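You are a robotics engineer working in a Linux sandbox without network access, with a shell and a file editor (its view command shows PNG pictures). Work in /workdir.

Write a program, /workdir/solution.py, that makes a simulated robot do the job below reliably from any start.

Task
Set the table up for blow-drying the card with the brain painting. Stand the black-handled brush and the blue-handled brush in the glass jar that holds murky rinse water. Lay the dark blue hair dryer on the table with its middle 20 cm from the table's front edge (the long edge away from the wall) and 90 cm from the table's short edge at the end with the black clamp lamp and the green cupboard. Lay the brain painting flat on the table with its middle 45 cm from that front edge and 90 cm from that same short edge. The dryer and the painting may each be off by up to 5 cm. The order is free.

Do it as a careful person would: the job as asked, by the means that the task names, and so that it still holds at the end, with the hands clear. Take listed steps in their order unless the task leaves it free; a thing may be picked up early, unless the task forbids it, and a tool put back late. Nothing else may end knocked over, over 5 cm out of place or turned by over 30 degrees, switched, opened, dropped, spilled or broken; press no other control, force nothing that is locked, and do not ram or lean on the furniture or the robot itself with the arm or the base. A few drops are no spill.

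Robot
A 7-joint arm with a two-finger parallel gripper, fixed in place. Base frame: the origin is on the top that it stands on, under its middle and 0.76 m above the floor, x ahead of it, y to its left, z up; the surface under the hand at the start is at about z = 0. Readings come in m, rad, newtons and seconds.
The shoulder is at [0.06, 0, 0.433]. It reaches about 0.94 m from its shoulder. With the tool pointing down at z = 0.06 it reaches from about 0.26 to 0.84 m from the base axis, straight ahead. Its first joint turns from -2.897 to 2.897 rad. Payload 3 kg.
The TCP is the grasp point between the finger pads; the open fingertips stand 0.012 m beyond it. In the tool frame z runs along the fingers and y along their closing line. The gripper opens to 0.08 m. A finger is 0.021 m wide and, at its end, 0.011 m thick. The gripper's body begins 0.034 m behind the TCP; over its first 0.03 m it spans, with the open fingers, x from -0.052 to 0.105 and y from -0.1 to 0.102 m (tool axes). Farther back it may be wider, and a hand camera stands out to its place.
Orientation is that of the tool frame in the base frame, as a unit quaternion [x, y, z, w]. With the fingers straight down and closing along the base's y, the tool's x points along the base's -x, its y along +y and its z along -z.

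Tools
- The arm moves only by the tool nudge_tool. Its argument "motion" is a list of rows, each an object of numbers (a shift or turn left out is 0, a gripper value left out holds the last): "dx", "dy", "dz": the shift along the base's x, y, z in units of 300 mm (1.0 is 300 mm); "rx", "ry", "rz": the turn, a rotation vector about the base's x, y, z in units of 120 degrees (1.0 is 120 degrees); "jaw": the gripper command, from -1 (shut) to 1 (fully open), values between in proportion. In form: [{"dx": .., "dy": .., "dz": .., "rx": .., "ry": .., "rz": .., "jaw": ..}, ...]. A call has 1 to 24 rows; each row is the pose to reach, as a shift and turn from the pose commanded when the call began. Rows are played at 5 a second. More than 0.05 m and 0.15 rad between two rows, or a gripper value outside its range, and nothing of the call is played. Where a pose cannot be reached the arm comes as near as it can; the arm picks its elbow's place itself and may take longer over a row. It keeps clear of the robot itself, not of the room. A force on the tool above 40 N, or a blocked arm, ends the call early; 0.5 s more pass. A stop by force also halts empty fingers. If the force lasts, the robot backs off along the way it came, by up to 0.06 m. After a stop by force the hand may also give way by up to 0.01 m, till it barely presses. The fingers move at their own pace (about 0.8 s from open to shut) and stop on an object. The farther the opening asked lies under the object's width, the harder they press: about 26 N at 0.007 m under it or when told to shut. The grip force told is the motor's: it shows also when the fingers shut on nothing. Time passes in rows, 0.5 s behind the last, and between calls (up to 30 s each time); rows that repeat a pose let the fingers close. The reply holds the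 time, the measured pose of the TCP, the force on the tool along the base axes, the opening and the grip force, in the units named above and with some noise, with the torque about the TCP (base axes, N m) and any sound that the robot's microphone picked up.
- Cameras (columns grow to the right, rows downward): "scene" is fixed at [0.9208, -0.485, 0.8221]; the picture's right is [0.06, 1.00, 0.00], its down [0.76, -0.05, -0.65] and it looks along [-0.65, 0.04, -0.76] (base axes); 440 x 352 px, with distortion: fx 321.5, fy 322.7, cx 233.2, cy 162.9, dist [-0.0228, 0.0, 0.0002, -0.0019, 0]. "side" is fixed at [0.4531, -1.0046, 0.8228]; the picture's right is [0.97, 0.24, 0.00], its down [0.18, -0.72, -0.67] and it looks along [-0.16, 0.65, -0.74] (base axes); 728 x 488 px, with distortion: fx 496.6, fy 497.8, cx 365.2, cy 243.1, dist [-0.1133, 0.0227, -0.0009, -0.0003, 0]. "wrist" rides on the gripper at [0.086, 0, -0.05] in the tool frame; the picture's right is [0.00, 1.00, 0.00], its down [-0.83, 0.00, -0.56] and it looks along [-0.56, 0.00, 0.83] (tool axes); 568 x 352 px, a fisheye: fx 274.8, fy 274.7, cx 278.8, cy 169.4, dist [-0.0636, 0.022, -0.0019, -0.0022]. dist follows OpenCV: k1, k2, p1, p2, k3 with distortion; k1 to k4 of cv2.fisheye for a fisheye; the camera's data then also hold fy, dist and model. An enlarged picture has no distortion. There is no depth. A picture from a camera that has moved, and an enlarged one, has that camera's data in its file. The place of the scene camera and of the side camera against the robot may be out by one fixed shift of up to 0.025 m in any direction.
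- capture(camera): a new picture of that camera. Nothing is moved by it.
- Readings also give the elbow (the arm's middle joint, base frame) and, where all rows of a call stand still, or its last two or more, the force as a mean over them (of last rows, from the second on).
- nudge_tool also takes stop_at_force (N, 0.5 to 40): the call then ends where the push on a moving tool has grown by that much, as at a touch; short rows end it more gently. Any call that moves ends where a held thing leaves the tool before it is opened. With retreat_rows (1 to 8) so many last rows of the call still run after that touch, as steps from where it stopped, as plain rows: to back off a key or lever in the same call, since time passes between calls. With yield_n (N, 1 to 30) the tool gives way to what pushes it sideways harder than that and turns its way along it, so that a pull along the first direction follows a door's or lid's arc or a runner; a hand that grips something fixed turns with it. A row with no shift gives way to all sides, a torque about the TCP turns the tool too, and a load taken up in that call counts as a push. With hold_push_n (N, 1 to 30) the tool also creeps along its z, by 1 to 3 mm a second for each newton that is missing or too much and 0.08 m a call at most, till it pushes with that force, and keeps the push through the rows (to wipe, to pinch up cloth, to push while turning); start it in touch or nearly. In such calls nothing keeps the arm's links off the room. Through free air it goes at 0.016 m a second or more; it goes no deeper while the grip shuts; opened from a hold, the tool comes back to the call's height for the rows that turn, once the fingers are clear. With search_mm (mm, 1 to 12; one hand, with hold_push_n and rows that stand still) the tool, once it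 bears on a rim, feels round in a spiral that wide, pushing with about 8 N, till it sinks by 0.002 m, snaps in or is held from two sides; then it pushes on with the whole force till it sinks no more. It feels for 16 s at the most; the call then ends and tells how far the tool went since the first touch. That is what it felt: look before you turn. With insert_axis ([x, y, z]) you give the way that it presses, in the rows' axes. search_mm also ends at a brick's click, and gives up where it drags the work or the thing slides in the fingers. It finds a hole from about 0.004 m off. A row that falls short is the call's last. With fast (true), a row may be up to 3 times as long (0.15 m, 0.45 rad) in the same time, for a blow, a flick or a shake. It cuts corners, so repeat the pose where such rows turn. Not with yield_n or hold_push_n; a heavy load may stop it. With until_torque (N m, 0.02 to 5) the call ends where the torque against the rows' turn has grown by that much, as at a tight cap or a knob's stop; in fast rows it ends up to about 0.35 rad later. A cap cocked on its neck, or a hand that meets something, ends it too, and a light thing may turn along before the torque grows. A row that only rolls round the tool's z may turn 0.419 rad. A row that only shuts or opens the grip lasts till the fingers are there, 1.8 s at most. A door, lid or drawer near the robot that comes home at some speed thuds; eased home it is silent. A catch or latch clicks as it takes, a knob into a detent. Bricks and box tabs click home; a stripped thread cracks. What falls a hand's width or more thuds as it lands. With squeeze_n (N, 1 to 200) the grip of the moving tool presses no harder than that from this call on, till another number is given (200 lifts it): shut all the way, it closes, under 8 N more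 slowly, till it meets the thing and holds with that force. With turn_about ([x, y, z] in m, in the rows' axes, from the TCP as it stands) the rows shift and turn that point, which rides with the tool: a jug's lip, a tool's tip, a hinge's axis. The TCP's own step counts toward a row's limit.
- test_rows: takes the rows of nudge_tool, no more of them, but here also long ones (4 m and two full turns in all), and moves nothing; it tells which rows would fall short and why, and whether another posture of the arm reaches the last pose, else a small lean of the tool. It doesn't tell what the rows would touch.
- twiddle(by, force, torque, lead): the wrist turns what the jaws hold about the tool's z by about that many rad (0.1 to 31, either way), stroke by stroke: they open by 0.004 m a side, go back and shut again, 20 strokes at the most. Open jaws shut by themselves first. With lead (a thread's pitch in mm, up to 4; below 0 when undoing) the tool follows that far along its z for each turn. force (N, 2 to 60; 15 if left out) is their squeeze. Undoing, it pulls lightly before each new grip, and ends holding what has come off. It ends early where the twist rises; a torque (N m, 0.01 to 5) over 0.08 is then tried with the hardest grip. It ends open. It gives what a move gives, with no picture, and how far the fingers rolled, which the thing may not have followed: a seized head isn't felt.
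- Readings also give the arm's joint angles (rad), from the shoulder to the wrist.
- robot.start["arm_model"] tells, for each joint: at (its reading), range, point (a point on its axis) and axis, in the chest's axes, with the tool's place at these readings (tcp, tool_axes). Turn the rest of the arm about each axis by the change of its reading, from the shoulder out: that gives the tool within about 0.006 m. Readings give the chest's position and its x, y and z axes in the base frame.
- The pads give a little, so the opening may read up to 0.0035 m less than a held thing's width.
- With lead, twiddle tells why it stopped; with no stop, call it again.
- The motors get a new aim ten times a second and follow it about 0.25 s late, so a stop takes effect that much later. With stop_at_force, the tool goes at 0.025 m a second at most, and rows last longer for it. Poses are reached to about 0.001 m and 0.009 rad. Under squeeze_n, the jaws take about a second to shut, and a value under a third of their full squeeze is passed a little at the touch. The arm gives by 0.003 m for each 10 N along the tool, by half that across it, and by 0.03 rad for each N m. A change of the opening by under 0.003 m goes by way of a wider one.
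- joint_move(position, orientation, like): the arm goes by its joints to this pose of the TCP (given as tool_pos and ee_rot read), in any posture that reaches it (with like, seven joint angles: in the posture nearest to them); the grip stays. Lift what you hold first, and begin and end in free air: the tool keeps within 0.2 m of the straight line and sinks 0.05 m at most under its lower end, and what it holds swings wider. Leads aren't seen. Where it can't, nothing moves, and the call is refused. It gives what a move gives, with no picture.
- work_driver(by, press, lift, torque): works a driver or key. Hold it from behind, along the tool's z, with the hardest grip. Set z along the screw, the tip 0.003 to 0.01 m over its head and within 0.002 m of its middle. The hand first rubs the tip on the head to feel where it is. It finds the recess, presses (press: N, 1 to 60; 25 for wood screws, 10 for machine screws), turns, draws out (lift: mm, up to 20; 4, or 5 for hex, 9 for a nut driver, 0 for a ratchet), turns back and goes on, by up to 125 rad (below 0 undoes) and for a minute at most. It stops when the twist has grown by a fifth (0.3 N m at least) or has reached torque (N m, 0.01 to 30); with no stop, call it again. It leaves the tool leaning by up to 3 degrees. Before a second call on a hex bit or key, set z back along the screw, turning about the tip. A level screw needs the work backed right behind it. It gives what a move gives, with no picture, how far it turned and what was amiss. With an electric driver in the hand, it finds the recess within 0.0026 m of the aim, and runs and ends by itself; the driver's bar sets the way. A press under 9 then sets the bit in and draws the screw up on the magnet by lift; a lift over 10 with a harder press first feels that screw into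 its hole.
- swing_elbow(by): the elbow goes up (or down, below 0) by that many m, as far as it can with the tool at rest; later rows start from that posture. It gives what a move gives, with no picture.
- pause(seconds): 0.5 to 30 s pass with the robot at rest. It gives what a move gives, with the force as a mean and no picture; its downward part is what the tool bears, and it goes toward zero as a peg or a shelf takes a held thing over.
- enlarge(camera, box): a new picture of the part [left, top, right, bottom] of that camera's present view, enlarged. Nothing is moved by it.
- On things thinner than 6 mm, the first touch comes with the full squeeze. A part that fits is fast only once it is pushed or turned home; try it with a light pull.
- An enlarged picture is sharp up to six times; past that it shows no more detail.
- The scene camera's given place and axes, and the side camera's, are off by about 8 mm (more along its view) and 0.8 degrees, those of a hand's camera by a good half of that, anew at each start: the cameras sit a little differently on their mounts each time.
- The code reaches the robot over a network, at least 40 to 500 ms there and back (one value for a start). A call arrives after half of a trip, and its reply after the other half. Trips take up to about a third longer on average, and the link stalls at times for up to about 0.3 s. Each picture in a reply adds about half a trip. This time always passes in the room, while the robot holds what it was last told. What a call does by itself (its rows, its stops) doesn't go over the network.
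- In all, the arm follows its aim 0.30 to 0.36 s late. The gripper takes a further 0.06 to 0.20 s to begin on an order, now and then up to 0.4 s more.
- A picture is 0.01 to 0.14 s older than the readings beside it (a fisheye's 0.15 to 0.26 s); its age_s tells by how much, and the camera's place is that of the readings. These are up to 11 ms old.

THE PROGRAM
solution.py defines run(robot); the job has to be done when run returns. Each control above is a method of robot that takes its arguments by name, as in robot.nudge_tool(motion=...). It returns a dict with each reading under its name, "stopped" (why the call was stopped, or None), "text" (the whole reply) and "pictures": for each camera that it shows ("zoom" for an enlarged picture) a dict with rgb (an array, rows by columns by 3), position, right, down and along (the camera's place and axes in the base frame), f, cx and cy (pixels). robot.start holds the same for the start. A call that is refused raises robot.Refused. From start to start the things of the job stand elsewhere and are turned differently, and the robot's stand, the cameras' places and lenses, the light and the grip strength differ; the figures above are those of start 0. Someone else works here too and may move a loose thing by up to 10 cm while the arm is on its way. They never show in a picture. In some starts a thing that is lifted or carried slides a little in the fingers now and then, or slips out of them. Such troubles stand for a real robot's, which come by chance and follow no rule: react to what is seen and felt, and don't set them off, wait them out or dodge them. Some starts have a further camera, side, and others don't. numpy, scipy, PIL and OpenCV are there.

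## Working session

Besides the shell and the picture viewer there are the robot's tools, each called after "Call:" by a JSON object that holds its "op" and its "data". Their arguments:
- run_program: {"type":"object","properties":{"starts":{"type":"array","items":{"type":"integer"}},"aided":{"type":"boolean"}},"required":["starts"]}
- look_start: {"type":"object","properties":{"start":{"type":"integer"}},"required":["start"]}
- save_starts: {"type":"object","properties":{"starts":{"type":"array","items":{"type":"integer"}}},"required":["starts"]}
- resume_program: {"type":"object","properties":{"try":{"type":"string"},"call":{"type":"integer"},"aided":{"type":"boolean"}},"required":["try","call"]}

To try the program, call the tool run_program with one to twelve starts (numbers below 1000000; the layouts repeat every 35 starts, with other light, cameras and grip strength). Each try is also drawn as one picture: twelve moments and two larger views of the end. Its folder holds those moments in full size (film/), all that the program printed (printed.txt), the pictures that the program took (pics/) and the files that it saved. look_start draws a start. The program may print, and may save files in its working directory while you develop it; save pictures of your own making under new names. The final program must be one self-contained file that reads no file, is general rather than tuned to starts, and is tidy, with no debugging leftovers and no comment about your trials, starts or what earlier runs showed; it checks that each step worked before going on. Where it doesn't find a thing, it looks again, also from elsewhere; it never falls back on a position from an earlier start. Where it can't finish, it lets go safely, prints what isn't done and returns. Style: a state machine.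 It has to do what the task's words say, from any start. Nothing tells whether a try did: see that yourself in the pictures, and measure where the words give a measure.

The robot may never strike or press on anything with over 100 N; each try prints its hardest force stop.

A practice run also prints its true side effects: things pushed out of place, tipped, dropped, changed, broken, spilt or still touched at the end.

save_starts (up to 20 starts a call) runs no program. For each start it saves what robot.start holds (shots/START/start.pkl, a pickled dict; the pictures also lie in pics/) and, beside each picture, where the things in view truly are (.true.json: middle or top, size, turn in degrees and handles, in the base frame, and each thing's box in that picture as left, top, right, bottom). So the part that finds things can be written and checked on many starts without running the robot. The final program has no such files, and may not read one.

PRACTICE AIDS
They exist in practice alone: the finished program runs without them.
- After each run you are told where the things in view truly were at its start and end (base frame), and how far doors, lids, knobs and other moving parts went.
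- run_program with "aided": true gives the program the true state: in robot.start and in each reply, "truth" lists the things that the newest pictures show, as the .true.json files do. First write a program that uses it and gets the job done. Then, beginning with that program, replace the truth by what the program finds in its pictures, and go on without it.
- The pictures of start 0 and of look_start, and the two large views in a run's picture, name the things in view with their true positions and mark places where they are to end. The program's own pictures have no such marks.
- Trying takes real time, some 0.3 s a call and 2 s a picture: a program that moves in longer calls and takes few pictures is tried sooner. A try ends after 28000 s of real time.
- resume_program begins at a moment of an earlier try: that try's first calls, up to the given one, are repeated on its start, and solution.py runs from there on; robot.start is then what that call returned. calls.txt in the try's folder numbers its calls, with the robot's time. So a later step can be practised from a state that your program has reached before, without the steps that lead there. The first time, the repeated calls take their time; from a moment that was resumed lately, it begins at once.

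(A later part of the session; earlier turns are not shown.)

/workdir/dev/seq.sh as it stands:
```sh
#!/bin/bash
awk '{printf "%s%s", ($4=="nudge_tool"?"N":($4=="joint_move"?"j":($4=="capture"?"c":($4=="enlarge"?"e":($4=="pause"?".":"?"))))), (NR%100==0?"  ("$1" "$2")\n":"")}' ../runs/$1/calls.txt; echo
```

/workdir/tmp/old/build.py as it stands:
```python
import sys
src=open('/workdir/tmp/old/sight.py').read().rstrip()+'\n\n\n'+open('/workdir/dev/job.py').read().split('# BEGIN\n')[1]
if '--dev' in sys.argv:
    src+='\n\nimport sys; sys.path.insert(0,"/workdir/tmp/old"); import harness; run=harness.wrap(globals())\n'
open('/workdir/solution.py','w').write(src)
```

Call:
{"op": "run_program", "data": {"starts": [572,573,575,576,577,578,579,580,581,582,583,585]}}

```text
start 572: the program ran to its end; ended at 700 s after 396 calls; force stops 0; side effects: none; picture: runs/075_start572/film.png
truly, at the start (base frame, m): flat brush middle [0.368, -0.552, 0.004], turned -45.0 degrees; rinse water jar middle [0.012, -0.351, 0.053], turned 62.0 degrees; round brush middle [0.223, -0.445, 0.004], turned 97.0 degrees; hair dryer middle [0.543, -0.483, 0.046], turned -27.0 degrees; work table front strip top [0.265, -0.654, 0.0], turned -45.0 degrees; brain painting middle [0.553, -0.32, 0.001]; paint-stained table middle top [0.438, -0.368, 0.0], turned -45.0 degrees; bottle cap middle [0.728, -0.014, 0.099], turned -30.0 degrees; bottle cap middle [0.675, 0.039, 0.099], turned -30.0 degrees; black lamp head middle [0.442, -0.039, 0.422], turned to -0.0 degrees (shut -25.0, open 40.0); bottle cap middle [0.781, -0.067, 0.099], turned -44.0 degrees; black paint bottle middle [0.728, -0.014, 0.052], turned -30.0 degrees; teal paint bottle middle [0.675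, 0.039, 0.052], turned -30.0 degrees; red oxide paint bottle middle [0.781, -0.067, 0.052], turned -44.0 degrees; speckled paint box lid middle [0.636, -0.083, 0.009], turned to 180.0 degrees (shut 0.0, open 180.0); white lamp head middle [0.846, -0.311, 0.442], turned to -0.0 degrees (shut -25.0, open 40.0)
truly, at the end (base frame, m): flat brush middle [0.001, -0.339, 0.087], turned -58.0 degrees; rinse water jar middle [0.012, -0.351, 0.053], turned 62.0 degrees; round brush middle [0.03, -0.347, 0.082], turned -156.0 degrees; hair dryer middle [0.396, -0.675, 0.046], turned 37.0 degrees; work table front strip top [0.265, -0.654, 0.0], turned -45.0 degrees; brain painting middle [0.568, -0.491, 0.001]; paint-stained table middle top [0.438, -0.368, 0.0], turned -45.0 degrees
truly, parts that move: black lamp head turns from -25 (shut) to 40 (open) degrees: -0 at the start, -0 to -0 on the way, -0 at the end; speckled paint box lid turns from 0 (shut) to 180 (open) degrees: 180 at the start, 180 to 180 on the way, 180 at the end; white lamp head turns from -25 (shut) to 40 (open) degrees: -0 at the start, -0 to -0 on the way, -0 at the end; dryer speed switch slides from 0 (shut) to 16 (open) mm: -0 at the start, -0 to -0 on the way, -0 at the end; dryer heat switch slides from 0 (shut) to 16 (open) mm: 16 at the start, 16 to 16 on the way, 16 at the end; dryer filter lid turns from 0 (shut) to 110 (open) degrees: -0 at the start, -0 to -0 on the way, -0 at the end; cool shot button slides from 0 (shut) to 4 (open) mm: -0 at the start, -0 to -0 on the way, -0 at the end
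AIM_BRUSH: a motion ended early (the held thing left the tool; the commanded pose is now the measured one)
GRASP_BRUSH: a motion ended early (stopped in row 9: the held thing left the tool; the commanded pose is now the measured one)
Done.

start 573: the program ran to its end; ended at 672 s after 398 calls; force stops 0; side effects: none; picture: runs/075_start573/film.png
truly, at the start (base frame, m): flat brush middle [0.287, -0.457, 0.004], turned -29.0 degrees; rinse water jar middle [-0.008, -0.388, 0.053], turned -29.0 degrees; round brush middle [0.32, -0.612, 0.004], turned -70.0 degrees; hair dryer middle [0.532, -0.442, 0.071], turned 123.0 degrees; work table front strip top [0.265, -0.654, 0.0], turned -45.0 degrees; brain painting middle [0.557, -0.32, 0.001]; paint-stained table middle top [0.438, -0.368, 0.0], turned -45.0 degrees; black lamp head middle [0.442, -0.039, 0.422], turned to -0.0 degrees (shut -25.0, open 40.0); dryer heat switch middle [0.527, -0.375, 0.078], slid to 0.016 (shut 0.0, open 0.016); dryer speed switch middle [0.513, -0.389, 0.074], slid to 0.0 (shut 0.0, open 0.016); dryer filter lid middle [0.414, -0.384, 0.047], turned to -0.0 degrees (shut 0.0, open 110.0); cool shot button middle [0.509, -0.419, 0.052], slid to -0.0 (shut 0.0, open 0.004); white lamp head middle [0.846, -0.311, 0.442], turned to -0.0 degrees (shut -25.0, open 40.0); indigo paint pan middle [0.516, -0.128, 0.008], turned -43.0 degrees; violet paint pan middle [0.534, -0.145, 0.008], turned -43.0 degrees; sap green paint pan middle [0.552, -0.161, 0.008], turned -43.0 degrees
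truly, at the end (base frame, m): flat brush middle [0.009, -0.382, 0.087], turned -144.0 degrees; rinse water jar middle [-0.008, -0.388, 0.053], turned -29.0 degrees; round brush middle [0.006, -0.371, 0.085], turned -155.0 degrees; hair dryer middle [0.393, -0.673, 0.071], turned 51.0 degrees; work table front strip top [0.265, -0.654, 0.0], turned -45.0 degrees; brain painting middle [0.568, -0.495, 0.001]; paint-stained table middle top [0.438, -0.368, 0.0], turned -45.0 degrees
truly, parts that move: black lamp head turns from -25 (shut) to 40 (open) degrees: -0 at the start, -0 to -0 on the way, -0 at the end; dryer heat switch slides from 0 (shut) to 16 (open) mm: 16 at the start, 16 to 16 on the way, 16 at the end; dryer speed switch slides from 0 (shut) to 16 (open) mm: 0 at the start, 0 to 0 on the way, 0 at the end; dryer filter lid turns from 0 (shut) to 110 (open) degrees: -0 at the start, -0 to -0 on the way, -0 at the end; cool shot button slides from 0 (shut) to 4 (open) mm: -0 at the start, -0 to -0 on the way, -0 at the end; white lamp head turns from -25 (shut) to 40 (open) degrees: -0 at the start, -0 to -0 on the way, -0 at the end
GRASP_BRUSH: a motion ended early (stopped in row 9: the held thing left the tool; the commanded pose is now the measured one)
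GRASP_BRUSH: a motion ended early (stopped in row 9: the held thing left the tool; the commanded pose is now the measured one)
Done.

start 575: the program ran to its end; ended at 557 s after 321 calls; force stops 0; side effects: none; picture: runs/075_start575/film.png
truly, at the start (base frame, m): flat brush middle [0.287, -0.352, 0.004], turned -68.0 degrees; rinse water jar middle [0.118, -0.614, 0.053], turned 37.0 degrees; round brush middle [0.331, -0.663, 0.004], turned -111.0 degrees; hair dryer middle [0.575, -0.552, 0.046], turned 97.0 degrees; work table front strip top [0.265, -0.654, 0.0], turned -45.0 degrees; brain painting middle [0.553, -0.32, 0.001]; paint-stained table middle top [0.439, -0.368, 0.0], turned -45.0 degrees
truly, at the end (base frame, m): flat brush middle [0.133, -0.595, 0.094], turned -153.0 degrees; rinse water jar middle [0.118, -0.614, 0.053], turned 37.0 degrees; round brush middle [0.134, -0.604, 0.082], turned -144.0 degrees; hair dryer middle [0.391, -0.68, 0.046], turned 23.0 degrees; work table front strip top [0.265, -0.654, 0.0], turned -45.0 degrees; brain painting middle [0.569, -0.494, 0.001]; paint-stained table middle top [0.439, -0.368, 0.0], turned -45.0 degrees; cool shot button middle [0.415, -0.656, 0.031], slid to -0.0 (shut 0.0, open 0.004); dryer speed switch middle [0.446, -0.671, 0.045], slid to -0.0 (shut 0.0, open 0.016)
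truly, parts that move: dryer filter lid turns from 0 (shut) to 110 (open) degrees: -0 at the start, -0 to -0 on the way, -0 at the end; cool shot button slides from 0 (shut) to 4 (open) mm: -0 at the start, -0 to -0 on the way, -0 at the end; dryer speed switch slides from 0 (shut) to 16 (open) mm: -0 at the start, -0 to -0 on the way, -0 at the end; dryer heat switch slides from 0 (shut) to 16 (open) mm: 16 at the start, 16 to 16 on the way, 16 at the end; black lamp head turns from -25 (shut) to 40 (open) degrees: -0 at the start, -0 to -0 on the way, -0 at the end; white lamp head turns from -25 (shut) to 40 (open) degrees: -0 at the start, -0 to -0 on the way, -0 at the end
GRASP_BRUSH: the fingers have not closed on the black-handled brush
Done.

start 576: the program ran to its end; ended at 731 s after 452 calls; force stops 1, the hardest at 40 N; side effects: none; picture: runs/075_start576/film.png
truly, at the start (base frame, m): flat brush middle [0.309, 0.131, 0.004], turned -88.0 degrees; rinse water jar middle [0.241, -0.193, 0.053], turned 45.0 degrees; round brush middle [0.52, 0.175, 0.004], turned 45.0 degrees; hair dryer middle [0.502, 0.363, 0.046], turned 145.0 degrees; work table front strip top [0.513, 0.124, 0.0], turned 45.0 degrees; brain painting middle [0.179, 0.412, 0.001]; paint-stained table middle top [0.226, 0.297, 0.0], turned 45.0 degrees; dryer filter lid middle [0.369, 0.369, 0.047], turned to -0.0 degrees (shut 0.0, open 110.0); cool shot button middle [0.469, 0.37, 0.031], slid to -0.0 (shut 0.0, open 0.004); dryer speed switch middle [0.465, 0.404, 0.045], slid to -0.0 (shut 0.0, open 0.016)
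truly, at the end (base frame, m): flat brush middle [0.258, -0.187, 0.087], turned -134.0 degrees; rinse water jar middle [0.241, -0.193, 0.053], turned 45.0 degrees; round brush middle [0.257, -0.176, 0.086], turned -138.0 degrees; hair dryer middle [0.532, 0.252, 0.046], turned 129.0 degrees; work table front strip top [0.513, 0.124, 0.0], turned 45.0 degrees; brain painting middle [0.353, 0.422, 0.001]; paint-stained table middle top [0.226, 0.297, 0.0], turned 45.0 degrees
truly, parts that move: dryer filter lid turns from 0 (shut) to 110 (open) degrees: -0 at the start, -0 to -0 on the way, -0 at the end; cool shot button slides from 0 (shut) to 4 (open) mm: -0 at the start, -0 to -0 on the way, -0 at the end; dryer speed switch slides from 0 (shut) to 16 (open) mm: -0 at the start, -0 to -0 on the way, -0 at the end; dryer heat switch slides from 0 (shut) to 16 (open) mm: 16 at the start, 16 to 16 on the way, 16 at the end; white lamp head turns from -25 (shut) to 40 (open) degrees: -0 at the start, -0 to -0 on the way, -0 at the end; black lamp head turns from -25 (shut) to 40 (open) degrees: -0 at the start, -0 to -0 on the way, -0 at the end
GRASP_BRUSH: the fingers have not closed on the blue-handled brush
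AIM_BRUSH: it found no way there; nothing moved
RECOVER: a motion ended early (stopped in row 2: the held thing left the tool; the commanded pose is now the measured one)
GRASP_BRUSH: a motion ended early (stopped in row 9: the held thing left the tool; the commanded pose is now the measured one)
Done.

start 577: the program ran to its end; ended at 601 s after 325 calls; force stops 0; side effects: none; picture: runs/075_start577/film.png
truly, at the start (base frame, m): flat brush middle [0.404, -0.313, 0.004], turned 73.0 degrees; rinse water jar middle [0.028, -0.449, 0.053], turned 140.0 degrees; round brush middle [0.267, -0.543, 0.004], turned 153.0 degrees; hair dryer middle [0.585, -0.715, 0.046], turned 47.0 degrees; work table front strip top [0.265, -0.654, 0.0], turned -45.0 degrees; brain painting middle [0.553, -0.32, 0.001]; paint-stained table middle top [0.438, -0.368, 0.0], turned -45.0 degrees; white lamp head middle [0.846, -0.311, 0.442], turned to -0.0 degrees (shut -25.0, open 40.0); black lamp head middle [0.442, -0.039, 0.422], turned to -0.0 degrees (shut -25.0, open 40.0); bottle cap middle [0.781, -0.067, 0.099], turned -44.0 degrees; bottle cap middle [0.728, -0.014, 0.099], turned -30.0 degrees; turquoise paint pan middle [0.647, -0.202, 0.008], turned -43.0 degrees; bottle cap middle [0.675, 0.039, 0.099], turned -30.0 degrees; lime green paint pan middle [0.665, -0.219, 0.008], turned -43.0 degrees; grey paint pan middle [0.612, -0.169, 0.008], turned -43.0 degrees; viridian paint pan middle [0.623, -0.228, 0.008], turned -43.0 degrees
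truly, at the end (base frame, m): flat brush middle [0.045, -0.453, 0.087], turned -166.0 degrees; rinse water jar middle [0.028, -0.449, 0.053], turned 140.0 degrees; round brush middle [0.047, -0.445, 0.083], turned -167.0 degrees; hair dryer middle [0.392, -0.679, 0.046], turned 37.0 degrees; work table front strip top [0.265, -0.654, 0.0], turned -45.0 degrees; brain painting middle [0.572, -0.494, 0.001]; paint-stained table middle top [0.438, -0.368, 0.0], turned -45.0 degrees
truly, parts that move: white lamp head turns from -25 (shut) to 40 (open) degrees: -0 at the start, -0 to -0 on the way, -0 at the end; black lamp head turns from -25 (shut) to 40 (open) degrees: -0 at the start, -0 to -0 on the way, -0 at the end; dryer filter lid turns from 0 (shut) to 110 (open) degrees: -0 at the start, -0 to -0 on the way, -0 at the end; cool shot button slides from 0 (shut) to 4 (open) mm: -0 at the start, -0 to -0 on the way, -0 at the end; dryer speed switch slides from 0 (shut) to 16 (open) mm: -0 at the start, -0 to -0 on the way, -0 at the end; dryer heat switch slides from 0 (shut) to 16 (open) mm: 16 at the start, 16 to 16 on the way, 16 at the end
AIM_BRUSH: a motion ended early (the held thing left the tool; the commanded pose is now the measured one)
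Done.

start 578: the program ran to its end; ended at 507 s after 320 calls; force stops 0; side effects: none; picture: runs/075_start578/film.png
truly, at the start (base frame, m): flat brush middle [0.355, -0.385, 0.004], turned -155.0 degrees; rinse water jar middle [0.125, -0.405, 0.053], turned -8.0 degrees; round brush middle [0.438, -0.776, 0.004], turned -77.0 degrees; hair dryer middle [0.569, -0.516, 0.046], turned -37.0 degrees; work table front strip top [0.265, -0.654, 0.0], turned -45.0 degrees; brain painting middle [0.553, -0.32, 0.001]; paint-stained table middle top [0.438, -0.368, 0.0], turned -45.0 degrees; white lamp head middle [0.846, -0.311, 0.442], turned to -0.0 degrees (shut -25.0, open 40.0); black lamp head middle [0.442, -0.039, 0.422], turned to -0.0 degrees (shut -25.0, open 40.0); bottle cap middle [0.781, -0.067, 0.099], turned -44.0 degrees; bottle cap middle [0.728, -0.014, 0.099], turned -30.0 degrees; viridian paint pan middle [0.623, -0.228, 0.008], turned -43.0 degrees; olive green paint pan middle [0.641, -0.245, 0.008], turned -43.0 degrees; turquoise paint pan middle [0.647, -0.202, 0.008], turned -43.0 degrees; lime green paint pan middle [0.665, -0.219, 0.008], turned -43.0 degrees; yellow ochre paint pan middle [0.659, -0.262, 0.008], turned -43.0 degrees
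truly, at the end (base frame, m): flat brush middle [0.141, -0.414, 0.088], turned 138.0 degrees; rinse water jar middle [0.125, -0.405, 0.053], turned -8.0 degrees; round brush middle [0.108, -0.415, 0.083], turned 30.0 degrees; hair dryer middle [0.387, -0.681, 0.046], turned -8.0 degrees; work table front strip top [0.265, -0.654, 0.0], turned -45.0 degrees; brain painting middle [0.568, -0.493, 0.001]; paint-stained table middle top [0.438, -0.368, 0.0], turned -45.0 degrees
truly, parts that move: white lamp head turns from -25 (shut) to 40 (open) degrees: -0 at the start, -0 to -0 on the way, -0 at the end; black lamp head turns from -25 (shut) to 40 (open) degrees: -0 at the start, -0 to -0 on the way, -0 at the end; dryer speed switch slides from 0 (shut) to 16 (open) mm: -0 at the start, -0 to -0 on the way, -0 at the end; dryer heat switch slides from 0 (shut) to 16 (open) mm: 16 at the start, 16 to 16 on the way, 16 at the end; cool shot button slides from 0 (shut) to 4 (open) mm: -0 at the start, -0 to -0 on the way, -0 at the end; dryer filter lid turns from 0 (shut) to 110 (open) degrees: -0 at the start, -0 to -0 on the way, -0 at the end
GRASP_BRUSH: the fingers have not closed on the black-handled brush
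Done.

start 579: the program ran to its end; ended at 541 s after 320 calls; force stops 0; side effects: none; picture: runs/075_start579/film.png
truly, at the start (base frame, m): flat brush middle [0.28, 0.286, 0.004], turned -126.0 degrees; rinse water jar middle [0.278, -0.199, 0.053], turned 98.0 degrees; round brush middle [0.595, 0.109, 0.004], turned 56.0 degrees; hair dryer middle [0.449, 0.458, 0.046], turned -40.0 degrees; work table front strip top [0.513, 0.124, 0.0], turned 45.0 degrees; brain painting middle [0.178, 0.412, 0.001]; paint-stained table middle top [0.226, 0.297, 0.0], turned 45.0 degrees; dryer heat switch middle [0.473, 0.395, 0.041], slid to 0.016 (shut 0.0, open 0.016); dryer speed switch middle [0.483, 0.413, 0.045], slid to -0.0 (shut 0.0, open 0.016); cool shot button middle [0.482, 0.448, 0.031], slid to -0.0 (shut 0.0, open 0.004); dryer filter lid middle [0.581, 0.441, 0.047], turned to -0.0 degrees (shut 0.0, open 110.0)
truly, at the end (base frame, m): flat brush middle [0.26, -0.198, 0.087], turned -32.0 degrees; rinse water jar middle [0.278, -0.199, 0.053], turned 98.0 degrees; round brush middle [0.261, -0.19, 0.082], turned -27.0 degrees; hair dryer middle [0.536, 0.253, 0.047], turned 113.0 degrees; work table front strip top [0.513, 0.124, 0.0], turned 45.0 degrees; brain painting middle [0.354, 0.422, 0.001]; paint-stained table middle top [0.226, 0.297, 0.0], turned 45.0 degrees
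truly, parts that move: dryer heat switch slides from 0 (shut) to 16 (open) mm: 16 at the start, 16 to 16 on the way, 16 at the end; dryer speed switch slides from 0 (shut) to 16 (open) mm: -0 at the start, -0 to -0 on the way, -0 at the end; cool shot button slides from 0 (shut) to 4 (open) mm: -0 at the start, -0 to -0 on the way, -0 at the end; dryer filter lid turns from 0 (shut) to 110 (open) degrees: -0 at the start, -0 to -0 on the way, -0 at the end; white lamp head turns from -25 (shut) to 40 (open) degrees: -0 at the start, -0 to -0 on the way, -0 at the end; black lamp head turns from -25 (shut) to 40 (open) degrees: -0 at the start, -0 to -0 on the way, -0 at the end
GRASP_BRUSH: the hand has stopped short of its aim
Done.

start 580: the program ran to its end; ended at 411 s after 270 calls; force stops 0; side effects: none; picture: runs/075_start580/film.png
truly, at the start (base frame, m): flat brush middle [0.423, -0.42, 0.004], turned -84.0 degrees; rinse water jar middle [0.098, -0.428, 0.053], turned -110.0 degrees; round brush middle [0.326, -0.712, 0.004], turned -122.0 degrees; hair dryer middle [0.569, -0.768, 0.046], turned 43.0 degrees; work table front strip top [0.265, -0.654, 0.0], turned -45.0 degrees; brain painting middle [0.553, -0.32, 0.001]; paint-stained table middle top [0.439, -0.368, 0.0], turned -45.0 degrees
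truly, at the end (base frame, m): flat brush middle [0.113, -0.438, 0.088], turned 130.0 degrees; rinse water jar middle [0.098, -0.428, 0.053], turned -110.0 degrees; round brush middle [0.076, -0.429, 0.085], turned -8.0 degrees; hair dryer middle [0.397, -0.68, 0.046], turned 36.0 degrees; work table front strip top [0.265, -0.654, 0.0], turned -45.0 degrees; brain painting middle [0.572, -0.493, 0.001]; paint-stained table middle top [0.439, -0.368, 0.0], turned -45.0 degrees; dryer filter lid middle [0.447, -0.557, 0.047], turned to -0.0 degrees (shut 0.0, open 110.0)
truly, parts that move: dryer filter lid turns from 0 (shut) to 110 (open) degrees: -0 at the start, -0 to -0 on the way, -0 at the end; dryer speed switch slides from 0 (shut) to 16 (open) mm: -0 at the start, -0 to -0 on the way, -0 at the end; dryer heat switch slides from 0 (shut) to 16 (open) mm: 16 at the start, 16 to 16 on the way, 16 at the end; cool shot button slides from 0 (shut) to 4 (open) mm: -0 at the start, -0 to -0 on the way, -0 at the end; white lamp head turns from -25 (shut) to 40 (open) degrees: -0 at the start, -0 to -0 on the way, -0 at the end; black lamp head turns from -25 (shut) to 40 (open) degrees: -0 at the start, -0 to -0 on the way, -0 at the end
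Done.

start 581: the program ran to its end; ended at 597 s after 356 calls; force stops 0; side effects: none; picture: runs/075_start581/film.png
truly, at the start (base frame, m): flat brush middle [0.39, 0.209, 0.004], turned -145.0 degrees; rinse water jar middle [0.412, -0.058, 0.053], turned -83.0 degrees; round brush middle [0.564, 0.055, 0.004], turned 82.0 degrees; hair dryer middle [0.223, 0.288, 0.046], turned 38.0 degrees; work table front strip top [0.513, 0.124, 0.0], turned 45.0 degrees; brain painting middle [0.178, 0.412, 0.001]; paint-stained table middle top [0.226, 0.297, 0.0], turned 45.0 degrees
truly, at the end (base frame, m): flat brush middle [0.398, -0.049, 0.087], turned -50.0 degrees; rinse water jar middle [0.412, -0.058, 0.053], turned -83.0 degrees; round brush middle [0.403, -0.041, 0.082], turned -50.0 degrees; hair dryer middle [0.538, 0.252, 0.046], turned 112.0 degrees; work table front strip top [0.513, 0.124, 0.0], turned 45.0 degrees; brain painting middle [0.355, 0.422, 0.001]; paint-stained table middle top [0.226, 0.297, 0.0], turned 45.0 degrees
truly, parts that move: dryer filter lid turns from 0 (shut) to 110 (open) degrees: -0 at the start, -0 to -0 on the way, -0 at the end; dryer speed switch slides from 0 (shut) to 16 (open) mm: -0 at the start, -0 to -0 on the way, -0 at the end; dryer heat switch slides from 0 (shut) to 16 (open) mm: 16 at the start, 16 to 16 on the way, 16 at the end; cool shot button slides from 0 (shut) to 4 (open) mm: -0 at the start, -0 to -0 on the way, -0 at the end; white lamp head turns from -25 (shut) to 40 (open) degrees: -0 at the start, -0 to -0 on the way, -0 at the end; black lamp head turns from -25 (shut) to 40 (open) degrees: -0 at the start, -0 to -0 on the way, -0 at the end
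GRASP_BRUSH: a motion ended early (stopped in row 9: the held thing left the tool; the commanded pose is now the measured one)
Done.

start 582: the program ran to its end; ended at 503 s after 311 calls; force stops 0; side effects: none; picture: runs/075_start582/film.png
truly, at the start (base frame, m): flat brush middle [0.41, -0.416, 0.004], turned 44.0 degrees; rinse water jar middle [0.194, -0.54, 0.053], turned -108.0 degrees; round brush middle [0.337, -0.723, 0.004], turned -179.0 degrees; hair dryer middle [0.623, -0.504, 0.046], turned 34.0 degrees; work table front strip top [0.265, -0.654, 0.0], turned -45.0 degrees; brain painting middle [0.553, -0.32, 0.001]; paint-stained table middle top [0.439, -0.368, 0.0], turned -45.0 degrees
truly, at the end (base frame, m): flat brush middle [0.17, -0.538, 0.094], turned -1.0 degrees; rinse water jar middle [0.194, -0.54, 0.053], turned -108.0 degrees; round brush middle [0.191, -0.529, 0.076], turned -44.0 degrees; hair dryer middle [0.392, -0.68, 0.046], turned 23.0 degrees; work table front strip top [0.265, -0.654, 0.0], turned -45.0 degrees; brain painting middle [0.568, -0.494, 0.001]; paint-stained table middle top [0.439, -0.368, 0.0], turned -45.0 degrees; cool shot button middle [0.416, -0.656, 0.031], slid to -0.0 (shut 0.0, open 0.004); dryer filter lid middle [0.468, -0.571, 0.047], turned to -0.0 degrees (shut 0.0, open 110.0); dryer speed switch middle [0.447, -0.671, 0.045], slid to -0.0 (shut 0.0, open 0.016); dryer heat switch middle [0.459, -0.687, 0.041], slid to 0.016 (shut 0.0, open 0.016)
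truly, parts that move: black lamp head turns from -25 (shut) to 40 (open) degrees: -0 at the start, -0 to -0 on the way, -0 at the end; cool shot button slides from 0 (shut) to 4 (open) mm: -0 at the start, -0 to -0 on the way, -0 at the end; dryer speed switch slides from 0 (shut) to 16 (open) mm: -0 at the start, -0 to -0 on the way, -0 at the end; dryer filter lid turns from 0 (shut) to 110 (open) degrees: -0 at the start, -0 to -0 on the way, -0 at the end; dryer heat switch slides from 0 (shut) to 16 (open) mm: 16 at the start, 16 to 16 on the way, 16 at the end; white lamp head turns from -25 (shut) to 40 (open) degrees: -0 at the start, -0 to -0 on the way, -0 at the end
Done.

start 583: the program ran to its end; ended at 768 s after 451 calls; force stops 0; side effects: none; picture: runs/075_start583/film.png
truly, at the start (base frame, m): flat brush middle [0.368, -0.551, 0.004], turned -45.0 degrees; rinse water jar middle [0.091, -0.547, 0.053], turned 175.0 degrees; round brush middle [0.222, -0.583, 0.004], turned 56.0 degrees; hair dryer middle [0.641, -0.521, 0.046], turned -135.0 degrees; work table front strip top [0.265, -0.654, 0.0], turned -45.0 degrees; brain painting middle [0.553, -0.32, 0.001]; paint-stained table middle top [0.439, -0.368, 0.0], turned -45.0 degrees
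truly, at the end (base frame, m): flat brush middle [0.104, -0.556, 0.086], turned 149.0 degrees; rinse water jar middle [0.091, -0.547, 0.053], turned 175.0 degrees; round brush middle [0.113, -0.551, 0.085], turned 131.0 degrees; hair dryer middle [0.39, -0.673, 0.046], turned -53.0 degrees; work table front strip top [0.265, -0.654, 0.0], turned -45.0 degrees; brain painting middle [0.564, -0.497, 0.001]; paint-stained table middle top [0.439, -0.368, 0.0], turned -45.0 degrees
truly, parts that move: dryer heat switch slides from 0 (shut) to 16 (open) mm: 16 at the start, 16 to 16 on the way, 16 at the end; dryer speed switch slides from 0 (shut) to 16 (open) mm: -0 at the start, -0 to -0 on the way, -0 at the end; black lamp head turns from -25 (shut) to 40 (open) degrees: -0 at the start, -0 to -0 on the way, -0 at the end; dryer filter lid turns from 0 (shut) to 110 (open) degrees: -0 at the start, -0 to -0 on the way, -0 at the end; cool shot button slides from 0 (shut) to 4 (open) mm: -0 at the start, -0 to -0 on the way, -0 at the end; white lamp head turns from -25 (shut) to 40 (open) degrees: -0 at the start, -0 to -0 on the way, -0 at the end
GRASP_BRUSH: the fingers have not closed on the blue-handled brush
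Done.

start 585: the program ran to its end; ended at 631 s after 374 calls; force stops 0; side effects: none; picture: runs/075_start585/film.png
truly, at the start (base frame, m): flat brush middle [0.231, -0.364, 0.004], turned 55.0 degrees; rinse water jar middle [0.089, -0.576, 0.053], turned 43.0 degrees; round brush middle [0.386, -0.789, 0.004], turned -65.0 degrees; hair dryer middle [0.555, -0.525, 0.046], turned 131.0 degrees; work table front strip top [0.265, -0.654, 0.0], turned -45.0 degrees; brain painting middle [0.553, -0.32, 0.001]; paint-stained table middle top [0.439, -0.368, 0.0], turned -45.0 degrees; dryer filter lid middle [0.427, -0.486, 0.047], turned to -0.0 degrees (shut 0.0, open 110.0); black lamp head middle [0.442, -0.039, 0.422], turned to -0.0 degrees (shut -25.0, open 40.0)
truly, at the end (base frame, m): flat brush middle [0.077, -0.564, 0.087], turned -25.0 degrees; rinse water jar middle [0.089, -0.576, 0.053], turned 43.0 degrees; round brush middle [0.075, -0.574, 0.079], turned -11.0 degrees; hair dryer middle [0.393, -0.681, 0.046], turned 82.0 degrees; work table front strip top [0.265, -0.654, 0.0], turned -45.0 degrees; brain painting middle [0.566, -0.495, 0.001]; paint-stained table middle top [0.439, -0.368, 0.0], turned -45.0 degrees; dryer filter lid middle [0.338, -0.56, 0.047], turned to -0.0 degrees (shut 0.0, open 110.0); cool shot button middle [0.385, -0.648, 0.031], slid to -0.0 (shut 0.0, open 0.004); dryer speed switch middle [0.413, -0.629, 0.045], slid to -0.0 (shut 0.0, open 0.016); dryer heat switch middle [0.434, -0.628, 0.041], slid to 0.016 (shut 0.0, open 0.016)
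truly, parts that move: dryer filter lid turns from 0 (shut) to 110 (open) degrees: -0 at the start, -0 to -0 on the way, -0 at the end; black lamp head turns from -25 (shut) to 40 (open) degrees: -0 at the start, -0 to -0 on the way, -0 at the end; dryer speed switch slides from 0 (shut) to 16 (open) mm: -0 at the start, -0 to -0 on the way, -0 at the end; cool shot button slides from 0 (shut) to 4 (open) mm: -0 at the start, -0 to -0 on the way, -0 at the end; dryer heat switch slides from 0 (shut) to 16 (open) mm: 16 at the start, 16 to 16 on the way, 16 at the end; white lamp head turns from -25 (shut) to 40 (open) degrees: -0 at the start, -0 to -0 on the way, -0 at the end
Done.
```

View /workdir/runs/075_start573/film.png

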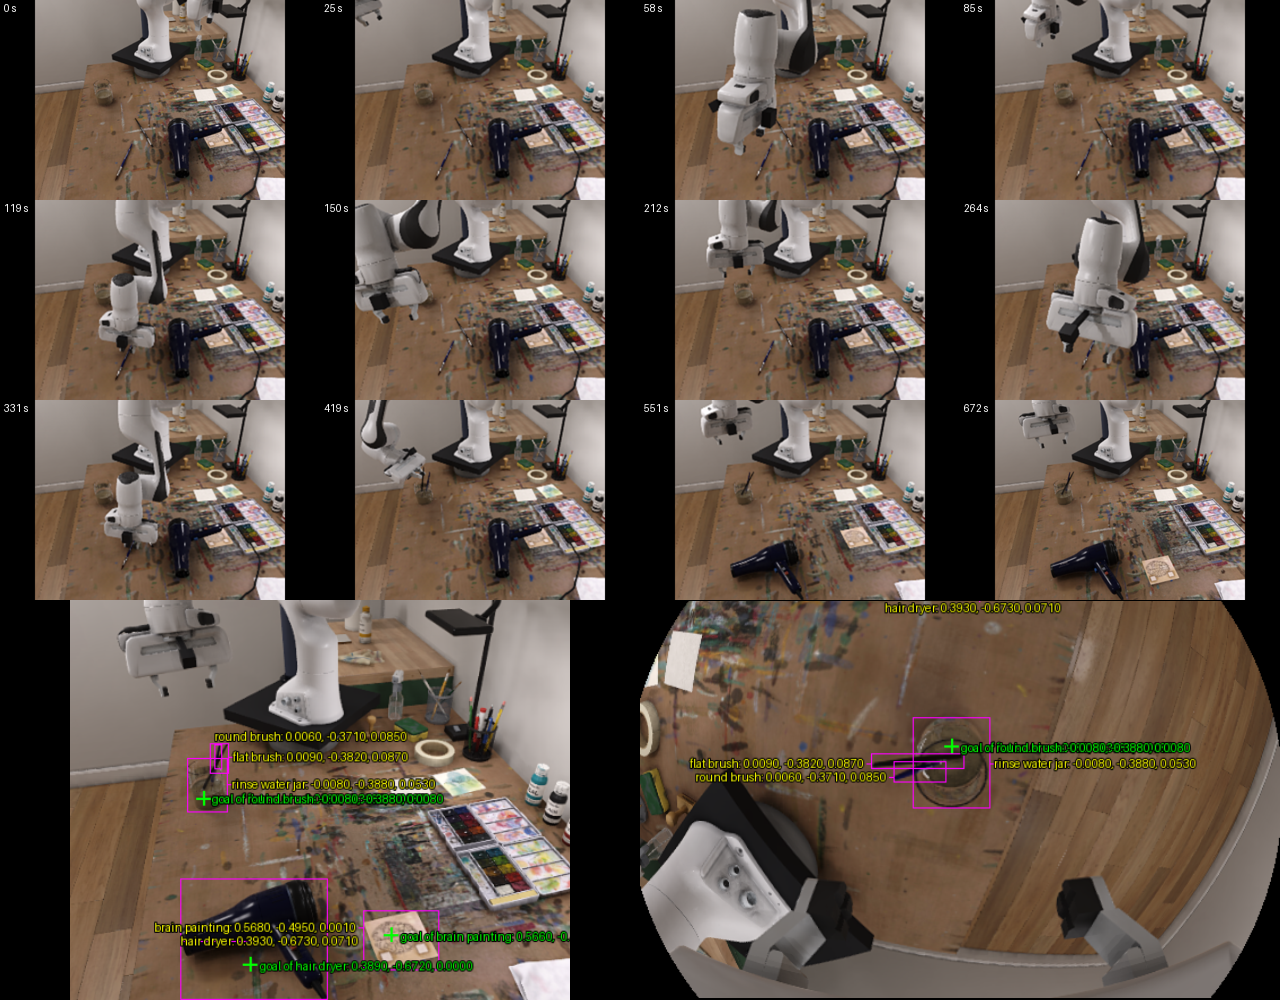

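View /workdir/runs/075_start576/film.png

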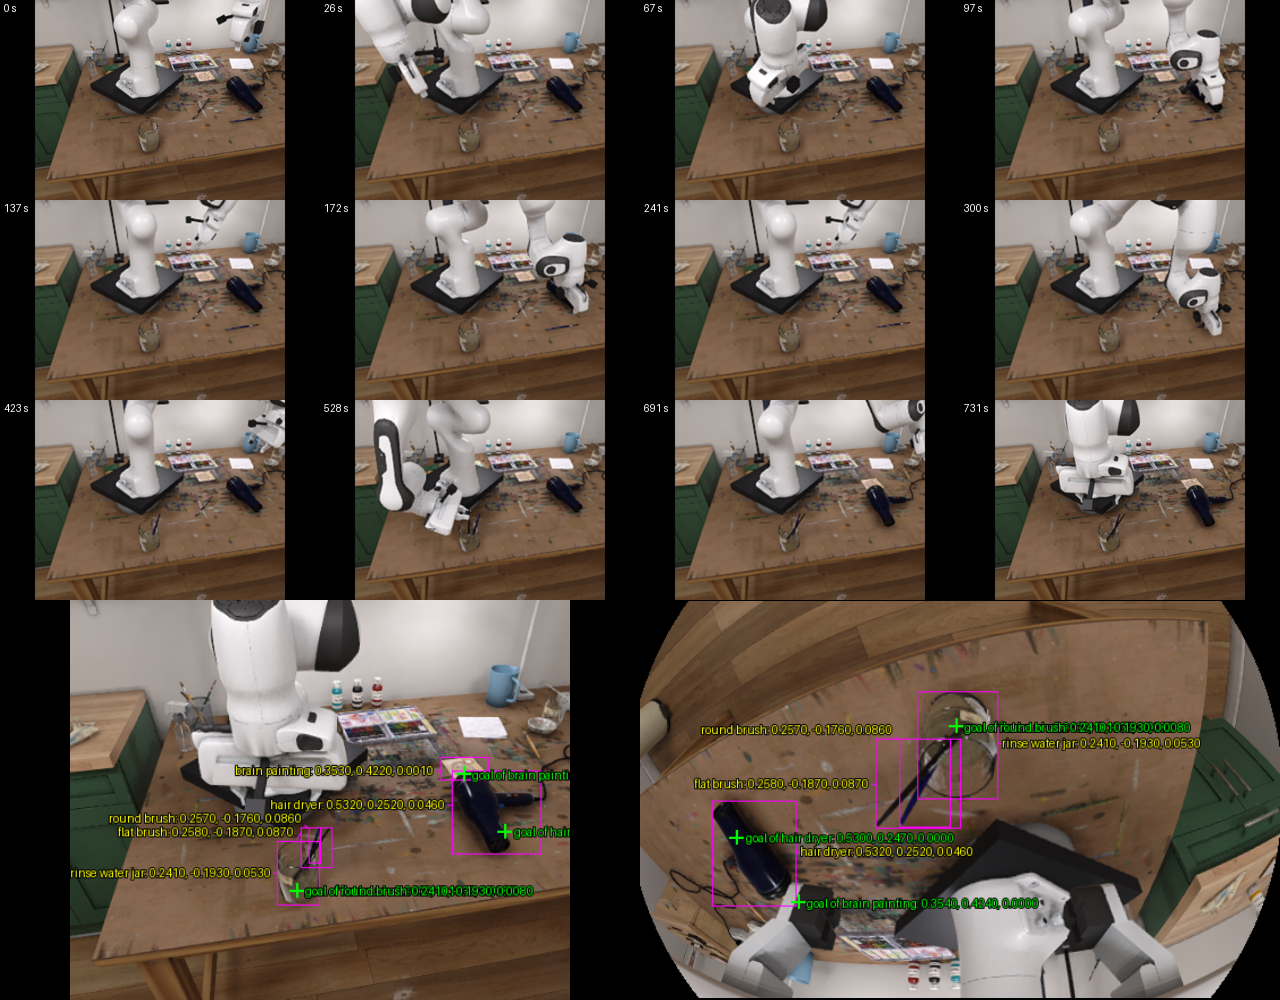

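```bash
cd /workdir/dev; ./seq.sh 075_start576; cd ../runs; awk '{d=$2-p; p=$2; if($4=="nudge_tool"){printf "%s:%.1f ", $1, d; n=1} else if(n){print ""; n=0}}' 075_start576/calls.txt; cat ../dev/harness.py; cat ../dev/lg.sh; cat ../dev/build.py
```

```text
jj.cjj.cjj.cj.cj.cj.cj.cjj.cej.cej.cej.cej.cejj.cejj.ejjjj.ejjj.ejj.cNNNNNNNNNjj.cejj.cej.cej.cej.ce  (100 138.0)
j.cejj.ej.ejjjj.ej.cNNNNNNNjjNNNNNNNjjjj.cej.cejj.cejj.cejj.cejj.cejj.ejjjj.ejj.ejj.cNNNNNNjjjjN.eN.  (200 320.2)
eNNNNjjjj.ejj.ejjjjjj.ejjj.cNNNNNNNNNNjj.cej.cejj.cejjj.cejj.cejj.cejjjj.ejjjj.ejj.ejjjj.cNNNNNNjjjj  (300 491.5)
jjN.eNjjjjN.ejjjjN.eN.eNNNNj.ej.ejjjj.ejj.cNNNNNNNNNNjjjj.cej.cej.cejj.cejj.cej.cejj.ejjjj.ejj.ejjj.  (400 652.5)
cNNNNNNN.cjj.cej.cej.cej.cejjj.cejj.cejj.ej.ejjjj.e
70:1.9 71:1.7 72:5.8 73:4.0 74:1.5 75:1.8 76:2.3 77:3.0 78:1.9 
121:1.9 122:1.9 123:5.9 124:3.5 125:1.7 126:2.6 127:4.8 
130:0.9 131:1.7 132:2.4 133:1.5 134:2.0 135:1.3 136:1.4 
186:2.8 187:2.0 188:5.9 189:3.4 190:1.7 191:2.6 
196:1.9 
199:6.6 
202:2.4 203:2.5 204:1.6 205:2.1 
229:2.3 230:1.8 231:5.7 232:4.2 233:1.8 234:2.7 235:1.7 236:2.5 237:1.6 238:1.7 
291:2.4 292:1.7 293:5.8 294:4.1 295:1.8 296:2.5 
303:1.9 
306:2.3 
311:1.9 
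318:1.9 
321:6.1 
324:2.4 325:2.5 326:1.5 327:2.0 
344:1.6 345:7.5 346:1.8 347:2.1 348:1.5 349:1.6 350:1.5 351:3.2 352:2.4 353:2.4 
402:1.8 403:1.3 404:7.1 405:4.2 406:5.5 407:2.2 408:1.3 
"""development only: records replies, logs states and truth"""
import pickle, time, numpy as np, cv2, traceback
class Rec:
    def __init__(s,robot):
        s._r=robot; s.start=robot.start; s.Refused=robot.Refused; s.calls=[]; s.tag=''; s.truth={}; s.clock=0; s.notes=[]; s.pics={}
        s.note(robot.start)
    def note(s,rep):
        for t in rep.get('truth') or []: s.truth[t['name']]=t
        s.clock=rep.get('clock',s.clock)
    def __getattr__(s,name):
        f=getattr(s._r,name)
        def call(**kw):
            try: rep=f(**kw)
            except s.Refused as e:
                s.calls.append(dict(name=name,kw=kw,refused=str(e),tag=s.tag)); raise
            s.note(rep); r=dict(rep)
            r['pictures']={k:dict(p,rgb=cv2.imencode('.png',p['rgb'])[1]) for k,p in (rep.get('pictures') or {}).items()}
            for k,p in (rep.get('pictures') or {}).items(): s.pics[id(p)]=(len(s.calls),k,p)
            s.calls.append(dict(name=name,kw=kw,rep=r,tag=s.tag))
            if rep.get('stopped'): s.log('   stop:',rep['stopped'][11:62],rep.get('tool_pos'),rep.get('force'))
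            if name=='nudge_tool' and 'jaw' in kw['motion'][0]: s.log('   grip %.2f -> %.4f'%(kw['motion'][0]['jaw'],rep['opening']))
            return rep
        return call
    def log(s,*a): print('[%3d %5.0f]'%(len(s.calls),s.clock),*a,file=s.file,flush=True)
class Replay:
    class Refused(Exception): pass
    class End(BaseException): pass
        d=pickle.load(open(path,'rb')); s.start=d['start']; s._calls=d['calls']; s.i=0
    def __getattr__(s,name):
        def call(**kw):
            if s.i>=len(s._calls) or s._calls[s.i]['name']!=name: raise s.End(s.i,name)
            c=s._calls[s.i]; s.i+=1
            if 'refused' in c: raise s.Refused(c['refused'])
            return decode(c['rep'])
        return call
def decode(rep):
    return dict(rep,pictures={k:dict(p,rgb=cv2.imdecode(p['rgb'],1)) for k,p in rep['pictures'].items()})
def wrap(G,logname='log.txt',save=True):
    inner=G['run']
    def run(robot):
        np.set_printoptions(precision=3,suppress=True,linewidth=170)
        rec=Rec(robot); rec.file=open(logname,'w'); jobs=[]; t0=time.time()
        fits=[]; bf=G['best_fit']
        def best_fit(*a):
            r=bf(*a); fits.append(r[1]); return r
        G['best_fit']=best_fit
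        names={'blue-handled brush':'round brush','black-handled brush':'flat brush'}
        def hook(name):
            f=G[name]
            def g(views,area,*a,**k):
                fits.clear(); t=time.time(); r=f(views,area,*a,**k); err=''; a=(*a,*k.values())
                T=rec.truth; hd=G['heading']
                plain=lambda x:x.name if hasattr(x,'blue') else x
                rec.notes.append(dict(name=name,tag=rec.tag,call=len(rec.calls),area=area,args=[plain(x) for x in a],truth=dict(T),hand=(jobs[0].arm.position,jobs[0].arm.rotation),held=jobs[0].hold is not None,
                    views=[(rec.pics[id(v.lens)][:2],v.place,v.axes,cv2.imencode('.png',np.isnan(v.rgb[...,0]).astype('u1'))[1]) for v in views if id(v.lens) in rec.pics]))
                if r is not None and name in('find_jar','find_card'):
                    t_=T.get({'find_jar':'rinse water jar','find_card':'brain painting'}[name])
                    if t_: err=(r.place-t_['centre'])[:2]*1000
                if r is not None and name=='find_dryer' and 'hair dryer' in T:
                    t_=T['hair dryer']; err=np.append((r.place+G['about_z'](r.yaw)@[0,-0.071*r.side,0]-t_['centre'])[:2]*1000,np.degrees(G['wrap'](r.yaw-np.radians(t_['yaw']))))
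                if r is not None and name=='find_brush' and names[a[0].name] in T and jobs[0].hold is None:
                    b=a[0]; t_=T[names[b.name]]; err=np.append((r.place+(b.tip+b.butt)/2*hd(r.yaw)-t_['centre'])[:2]*1000,np.degrees(G['wrap'](r.yaw-np.radians(t_['yaw']))))
                if r is not None and name=='find_standing' and names[a[0].name] in T:
                    err=((r[0]+r[1])/2-T[names[a[0].name]]['centre'])*1000
                if not isinstance(err,str): err='err '+str(np.round(err).astype(int))
                rec.log('  ',name,a[0].name[:5] if a and hasattr(a[0],'name') else '',len(views),'score %.2f'%max(fits,default=0),'NONE' if r is None else '',err,'%.1fs'%(time.time()-t))
                return r
            G[name]=g
        for n in('find_jar','find_card','find_dryer','find_brush','find_standing','find_edge'): hook(n)
        Job=G['Job']; step=Job.step
        def logged(job,state):
            if not jobs: jobs.append(job)
            rec.tag=state.name; rec.log(state.name,job.brush.name if 'BRUSH' in state.name else '',job.path.choice if job.path is not None and state.name[:4] in('GRAS','SLID','FETC') else '')
            r=step(job,state)
            if state.name=='FIND_TABLE' and job.scene.table and 'work table front strip' in rec.truth:
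                st=rec.truth['work table front strip']; y=np.radians(st['yaw']); R=G['about_z'](y)
                rec.log('   table err',np.round((job.scene.table.point(np.array([.9,.3,0]))-(st['top']+R@[.1,.175,0]))@R*1000)[:2],'yaw %.2f'%np.degrees(job.scene.table.yaw-y))
            return r
        Job.step=logged
        fh=G['find_held']
        def find_held(view,*args):
            job=jobs[0]; h=job.hold; a=job.arm
            rec.notes.append(dict(name='hold',call=len(rec.calls),truth=dict(rec.truth),hand=(a.position,a.rotation),hold=(h.brush.name,h.tip,h.direction),jar=job.scene.jar.place,views=[(rec.pics[id(view.lens)][:2],view.place,view.axes,None)]))
            fits.clear(); r=fh(view,*args); t=rec.truth.get(names[h.brush.name])
            rec.log('   find_held score %.2f'%max(fits),None if r is None else 'swing %.0f slide %.0f'%(np.degrees(r[0]),1000*(r[1]-h.ahead)),'true-believed',None if not t else np.round(((t['centre']-a.position)@a.rotation-h.tip+h.brush.length/2*h.direction)*1000),'open %.4f'%a.opening)
            return r
        G['find_held']=find_held
        pr=print
        def both(*a,**k): pr(*a,**k); rec.log('PRINT',*a)
        G['print']=both
        try: inner(rec)
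        except Exception:
            rec.log(traceback.format_exc()); raise
        finally:
            rec.log('END real %.0fs'%(time.time()-t0))
            if save: pickle.dump(dict(start=rec.start,calls=rec.calls,notes=rec.notes),open('rec.pkl','wb'))
    return run

def dataset(pattern,name):
    """yields (run, note, views)"""
    import glob,sight
    for f in sorted(glob.glob('/workdir/runs/'+pattern+'/rec.pkl')):
        d=pickle.load(open(f,'rb'))
        for n in d.get('notes',[]):
            if n['name']!=name: continue
            vs=[]
            for (i,k),place,axes,mask in n['views']:
                v=sight.View(decode(d['calls'][i]['rep'])['pictures'][k]); v.place,v.axes=place,axes
                if mask is not None: v.rgb[cv2.imdecode(mask,0)>0]=np.nan
                vs.append(v)
            yield f.split('/')[-2],n,vs
#!/bin/bash
# lg.sh run from to : compact log
awk -v a=${2:-0} -v b=${3:-9999} '{n=substr($0,2,3)+0; if(n>=a&&n<=b) print}' /workdir/runs/$1/log.txt | grep -v "CHOOSE\|grip 1.00\|grip -0.35\|find_edge" | sed -e 's/ [0-9.]*s$//' -e 's/the force on the tool //' -e 's/-handled brush//' -e 's/  */ /g' -e 's/find_//' -e 's/score //' | cut -c1-170
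import sys
src=open('/workdir/dev/sight.py').read().rstrip()+'\n\n\n'+open('/workdir/dev/job.py').read().split('# BEGIN\n')[1]
if '--dev' in sys.argv:
    src+='\n\nimport sys; sys.path.insert(0,"/workdir/dev"); import harness; run=harness.wrap(globals())\n'
if '--collect' in sys.argv:
    src+='\n\nimport sys; sys.path.insert(0,"/workdir/dev"); import collect; run=collect.wrap(globals())\n'
open('/workdir/solution.py','w').write(src)
```

```bash
cd /workdir; python3 dev/build.py --dev; tail -2 solution.py
```

```text
import sys; sys.path.insert(0,"/workdir/dev"); import harness; run=harness.wrap(globals())
```

Call:
{"op": "run_program", "data": {"starts": [561,576], "aided": true}}

```text
start 561: the program ran to its end; ended at 488 s after 263 calls; force stops 0; side effects: none; picture: runs/076_start561/film.png
truly, at the start (base frame, m): flat brush middle [0.261, -0.404, 0.004], turned -92.0 degrees; rinse water jar middle [0.016, -0.469, 0.053], turned -43.0 degrees; round brush middle [0.198, -0.628, 0.004], turned -36.0 degrees; hair dryer middle [0.521, -0.44, 0.046], turned 133.0 degrees; work table front strip top [0.265, -0.654, 0.0], turned -45.0 degrees; brain painting middle [0.553, -0.32, 0.001]; paint-stained table middle top [0.439, -0.368, 0.0], turned -45.0 degrees
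truly, at the end (base frame, m): flat brush middle [0.028, -0.456, 0.087], turned -109.0 degrees; rinse water jar middle [0.016, -0.469, 0.053], turned -43.0 degrees; round brush middle [0.022, -0.45, 0.083], turned -110.0 degrees; hair dryer middle [0.398, -0.675, 0.046], turned 54.0 degrees; work table front strip top [0.265, -0.654, 0.0], turned -45.0 degrees; brain painting middle [0.57, -0.495, 0.001]; paint-stained table middle top [0.439, -0.368, 0.0], turned -45.0 degrees
truly, parts that move: dryer filter lid turns from 0 (shut) to 110 (open) degrees: -0 at the start, -0 to -0 on the way, -0 at the end; dryer speed switch slides from 0 (shut) to 16 (open) mm: -0 at the start, -0 to -0 on the way, -0 at the end; cool shot button slides from 0 (shut) to 4 (open) mm: -0 at the start, -0 to -0 on the way, -0 at the end; dryer heat switch slides from 0 (shut) to 16 (open) mm: 16 at the start, 16 to 16 on the way, 16 at the end; black lamp head turns from -25 (shut) to 40 (open) degrees: -0 at the start, -0 to -0 on the way, -0 at the end; white lamp head turns from -25 (shut) to 40 (open) degrees: -0 at the start, -0 to -0 on the way, -0 at the end
Done.

start 576: the program ran to its end; ended at 437 s after 271 calls; force stops 0; side effects: none; picture: runs/076_start576/film.png
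truly, at the start (base frame, m): flat brush middle [0.309, 0.131, 0.004], turned -88.0 degrees; rinse water jar middle [0.241, -0.193, 0.053], turned 45.0 degrees; round brush middle [0.52, 0.175, 0.004], turned 45.0 degrees; hair dryer middle [0.502, 0.363, 0.046], turned 145.0 degrees; work table front strip top [0.513, 0.124, 0.0], turned 45.0 degrees; brain painting middle [0.179, 0.412, 0.001]; paint-stained table middle top [0.226, 0.297, 0.0], turned 45.0 degrees; dryer filter lid middle [0.369, 0.369, 0.047], turned to -0.0 degrees (shut 0.0, open 110.0); cool shot button middle [0.469, 0.37, 0.031], slid to -0.0 (shut 0.0, open 0.004); dryer speed switch middle [0.465, 0.404, 0.045], slid to -0.0 (shut 0.0, open 0.016)
truly, at the end (base frame, m): flat brush middle [0.264, -0.187, 0.094], turned 176.0 degrees; rinse water jar middle [0.241, -0.193, 0.053], turned 45.0 degrees; round brush middle [0.232, -0.213, 0.085], turned 63.0 degrees; hair dryer middle [0.533, 0.255, 0.046], turned 143.0 degrees; work table front strip top [0.513, 0.124, 0.0], turned 45.0 degrees; brain painting middle [0.35, 0.421, 0.001]; paint-stained table middle top [0.226, 0.297, 0.0], turned 45.0 degrees
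truly, parts that move: dryer filter lid turns from 0 (shut) to 110 (open) degrees: -0 at the start, -0 to -0 on the way, -0 at the end; cool shot button slides from 0 (shut) to 4 (open) mm: -0 at the start, -0 to -0 on the way, -0 at the end; dryer speed switch slides from 0 (shut) to 16 (open) mm: -0 at the start, -0 to -0 on the way, -0 at the end; dryer heat switch slides from 0 (shut) to 16 (open) mm: 16 at the start, 16 to 16 on the way, 16 at the end; white lamp head turns from -25 (shut) to 40 (open) degrees: -0 at the start, -0 to -0 on the way, -0 at the end; black lamp head turns from -25 (shut) to 40 (open) degrees: -0 at the start, -0 to -0 on the way, -0 at the end
Done.
```

```bash
cd /workdir; python3 dev/build.py; md5sum solution.py tmp/sol_v16.py; for s in 561 576; do echo == $s; grep -h "stop:\|PRINT" runs/076_start$s/log.txt | cut -c1-190; done
```

```text
421d81bbe94ce6106e2c009f9b8203e6  solution.py
421d81bbe94ce6106e2c009f9b8203e6  tmp/sol_v16.py
== 561
[ 84   146]    stop: row 17: the force on the tool changed by as much as [0.1684, -0.6029, 0.0137] [-0.5, 0.0, 1.1]
[119   221]    stop: row 17: the force on the tool changed by as much as [0.2628, -0.3504, 0.0137] [-0.2, 0.1, 0.5]
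[159   312]    stop: row 7: the force on the tool changed by as much as  [0.3188, -0.6562, 0.0434] [0.7, 0.0, -2.9]
[212   406]    stop: row 16: the force on the tool changed by as much as [0.5446, -0.3486, 0.0132] [0.6, 0.0, -0.6]
[263   488] PRINT Done.
== 576
[ 76   114]    stop: row 17: the force on the tool changed by as much as [0.4911, 0.1486, 0.0138] [-0.1, 0.0, 0.7]
[116   187]    stop: row 16: the force on the tool changed by as much as [0.3054, 0.1847, 0.0139] [-0.3, -0.4, 0.1]
[169   288]    stop: row 7: the force on the tool changed by as much as  [0.5116, 0.1795, 0.0436] [-0.7, 1.0, -3.8]
[223   372]    stop: row 15: the force on the tool changed by as much as [0.176, 0.4143, 0.0133] [0.7, 0.4, 1.0]
[271   437] PRINT Done.
```

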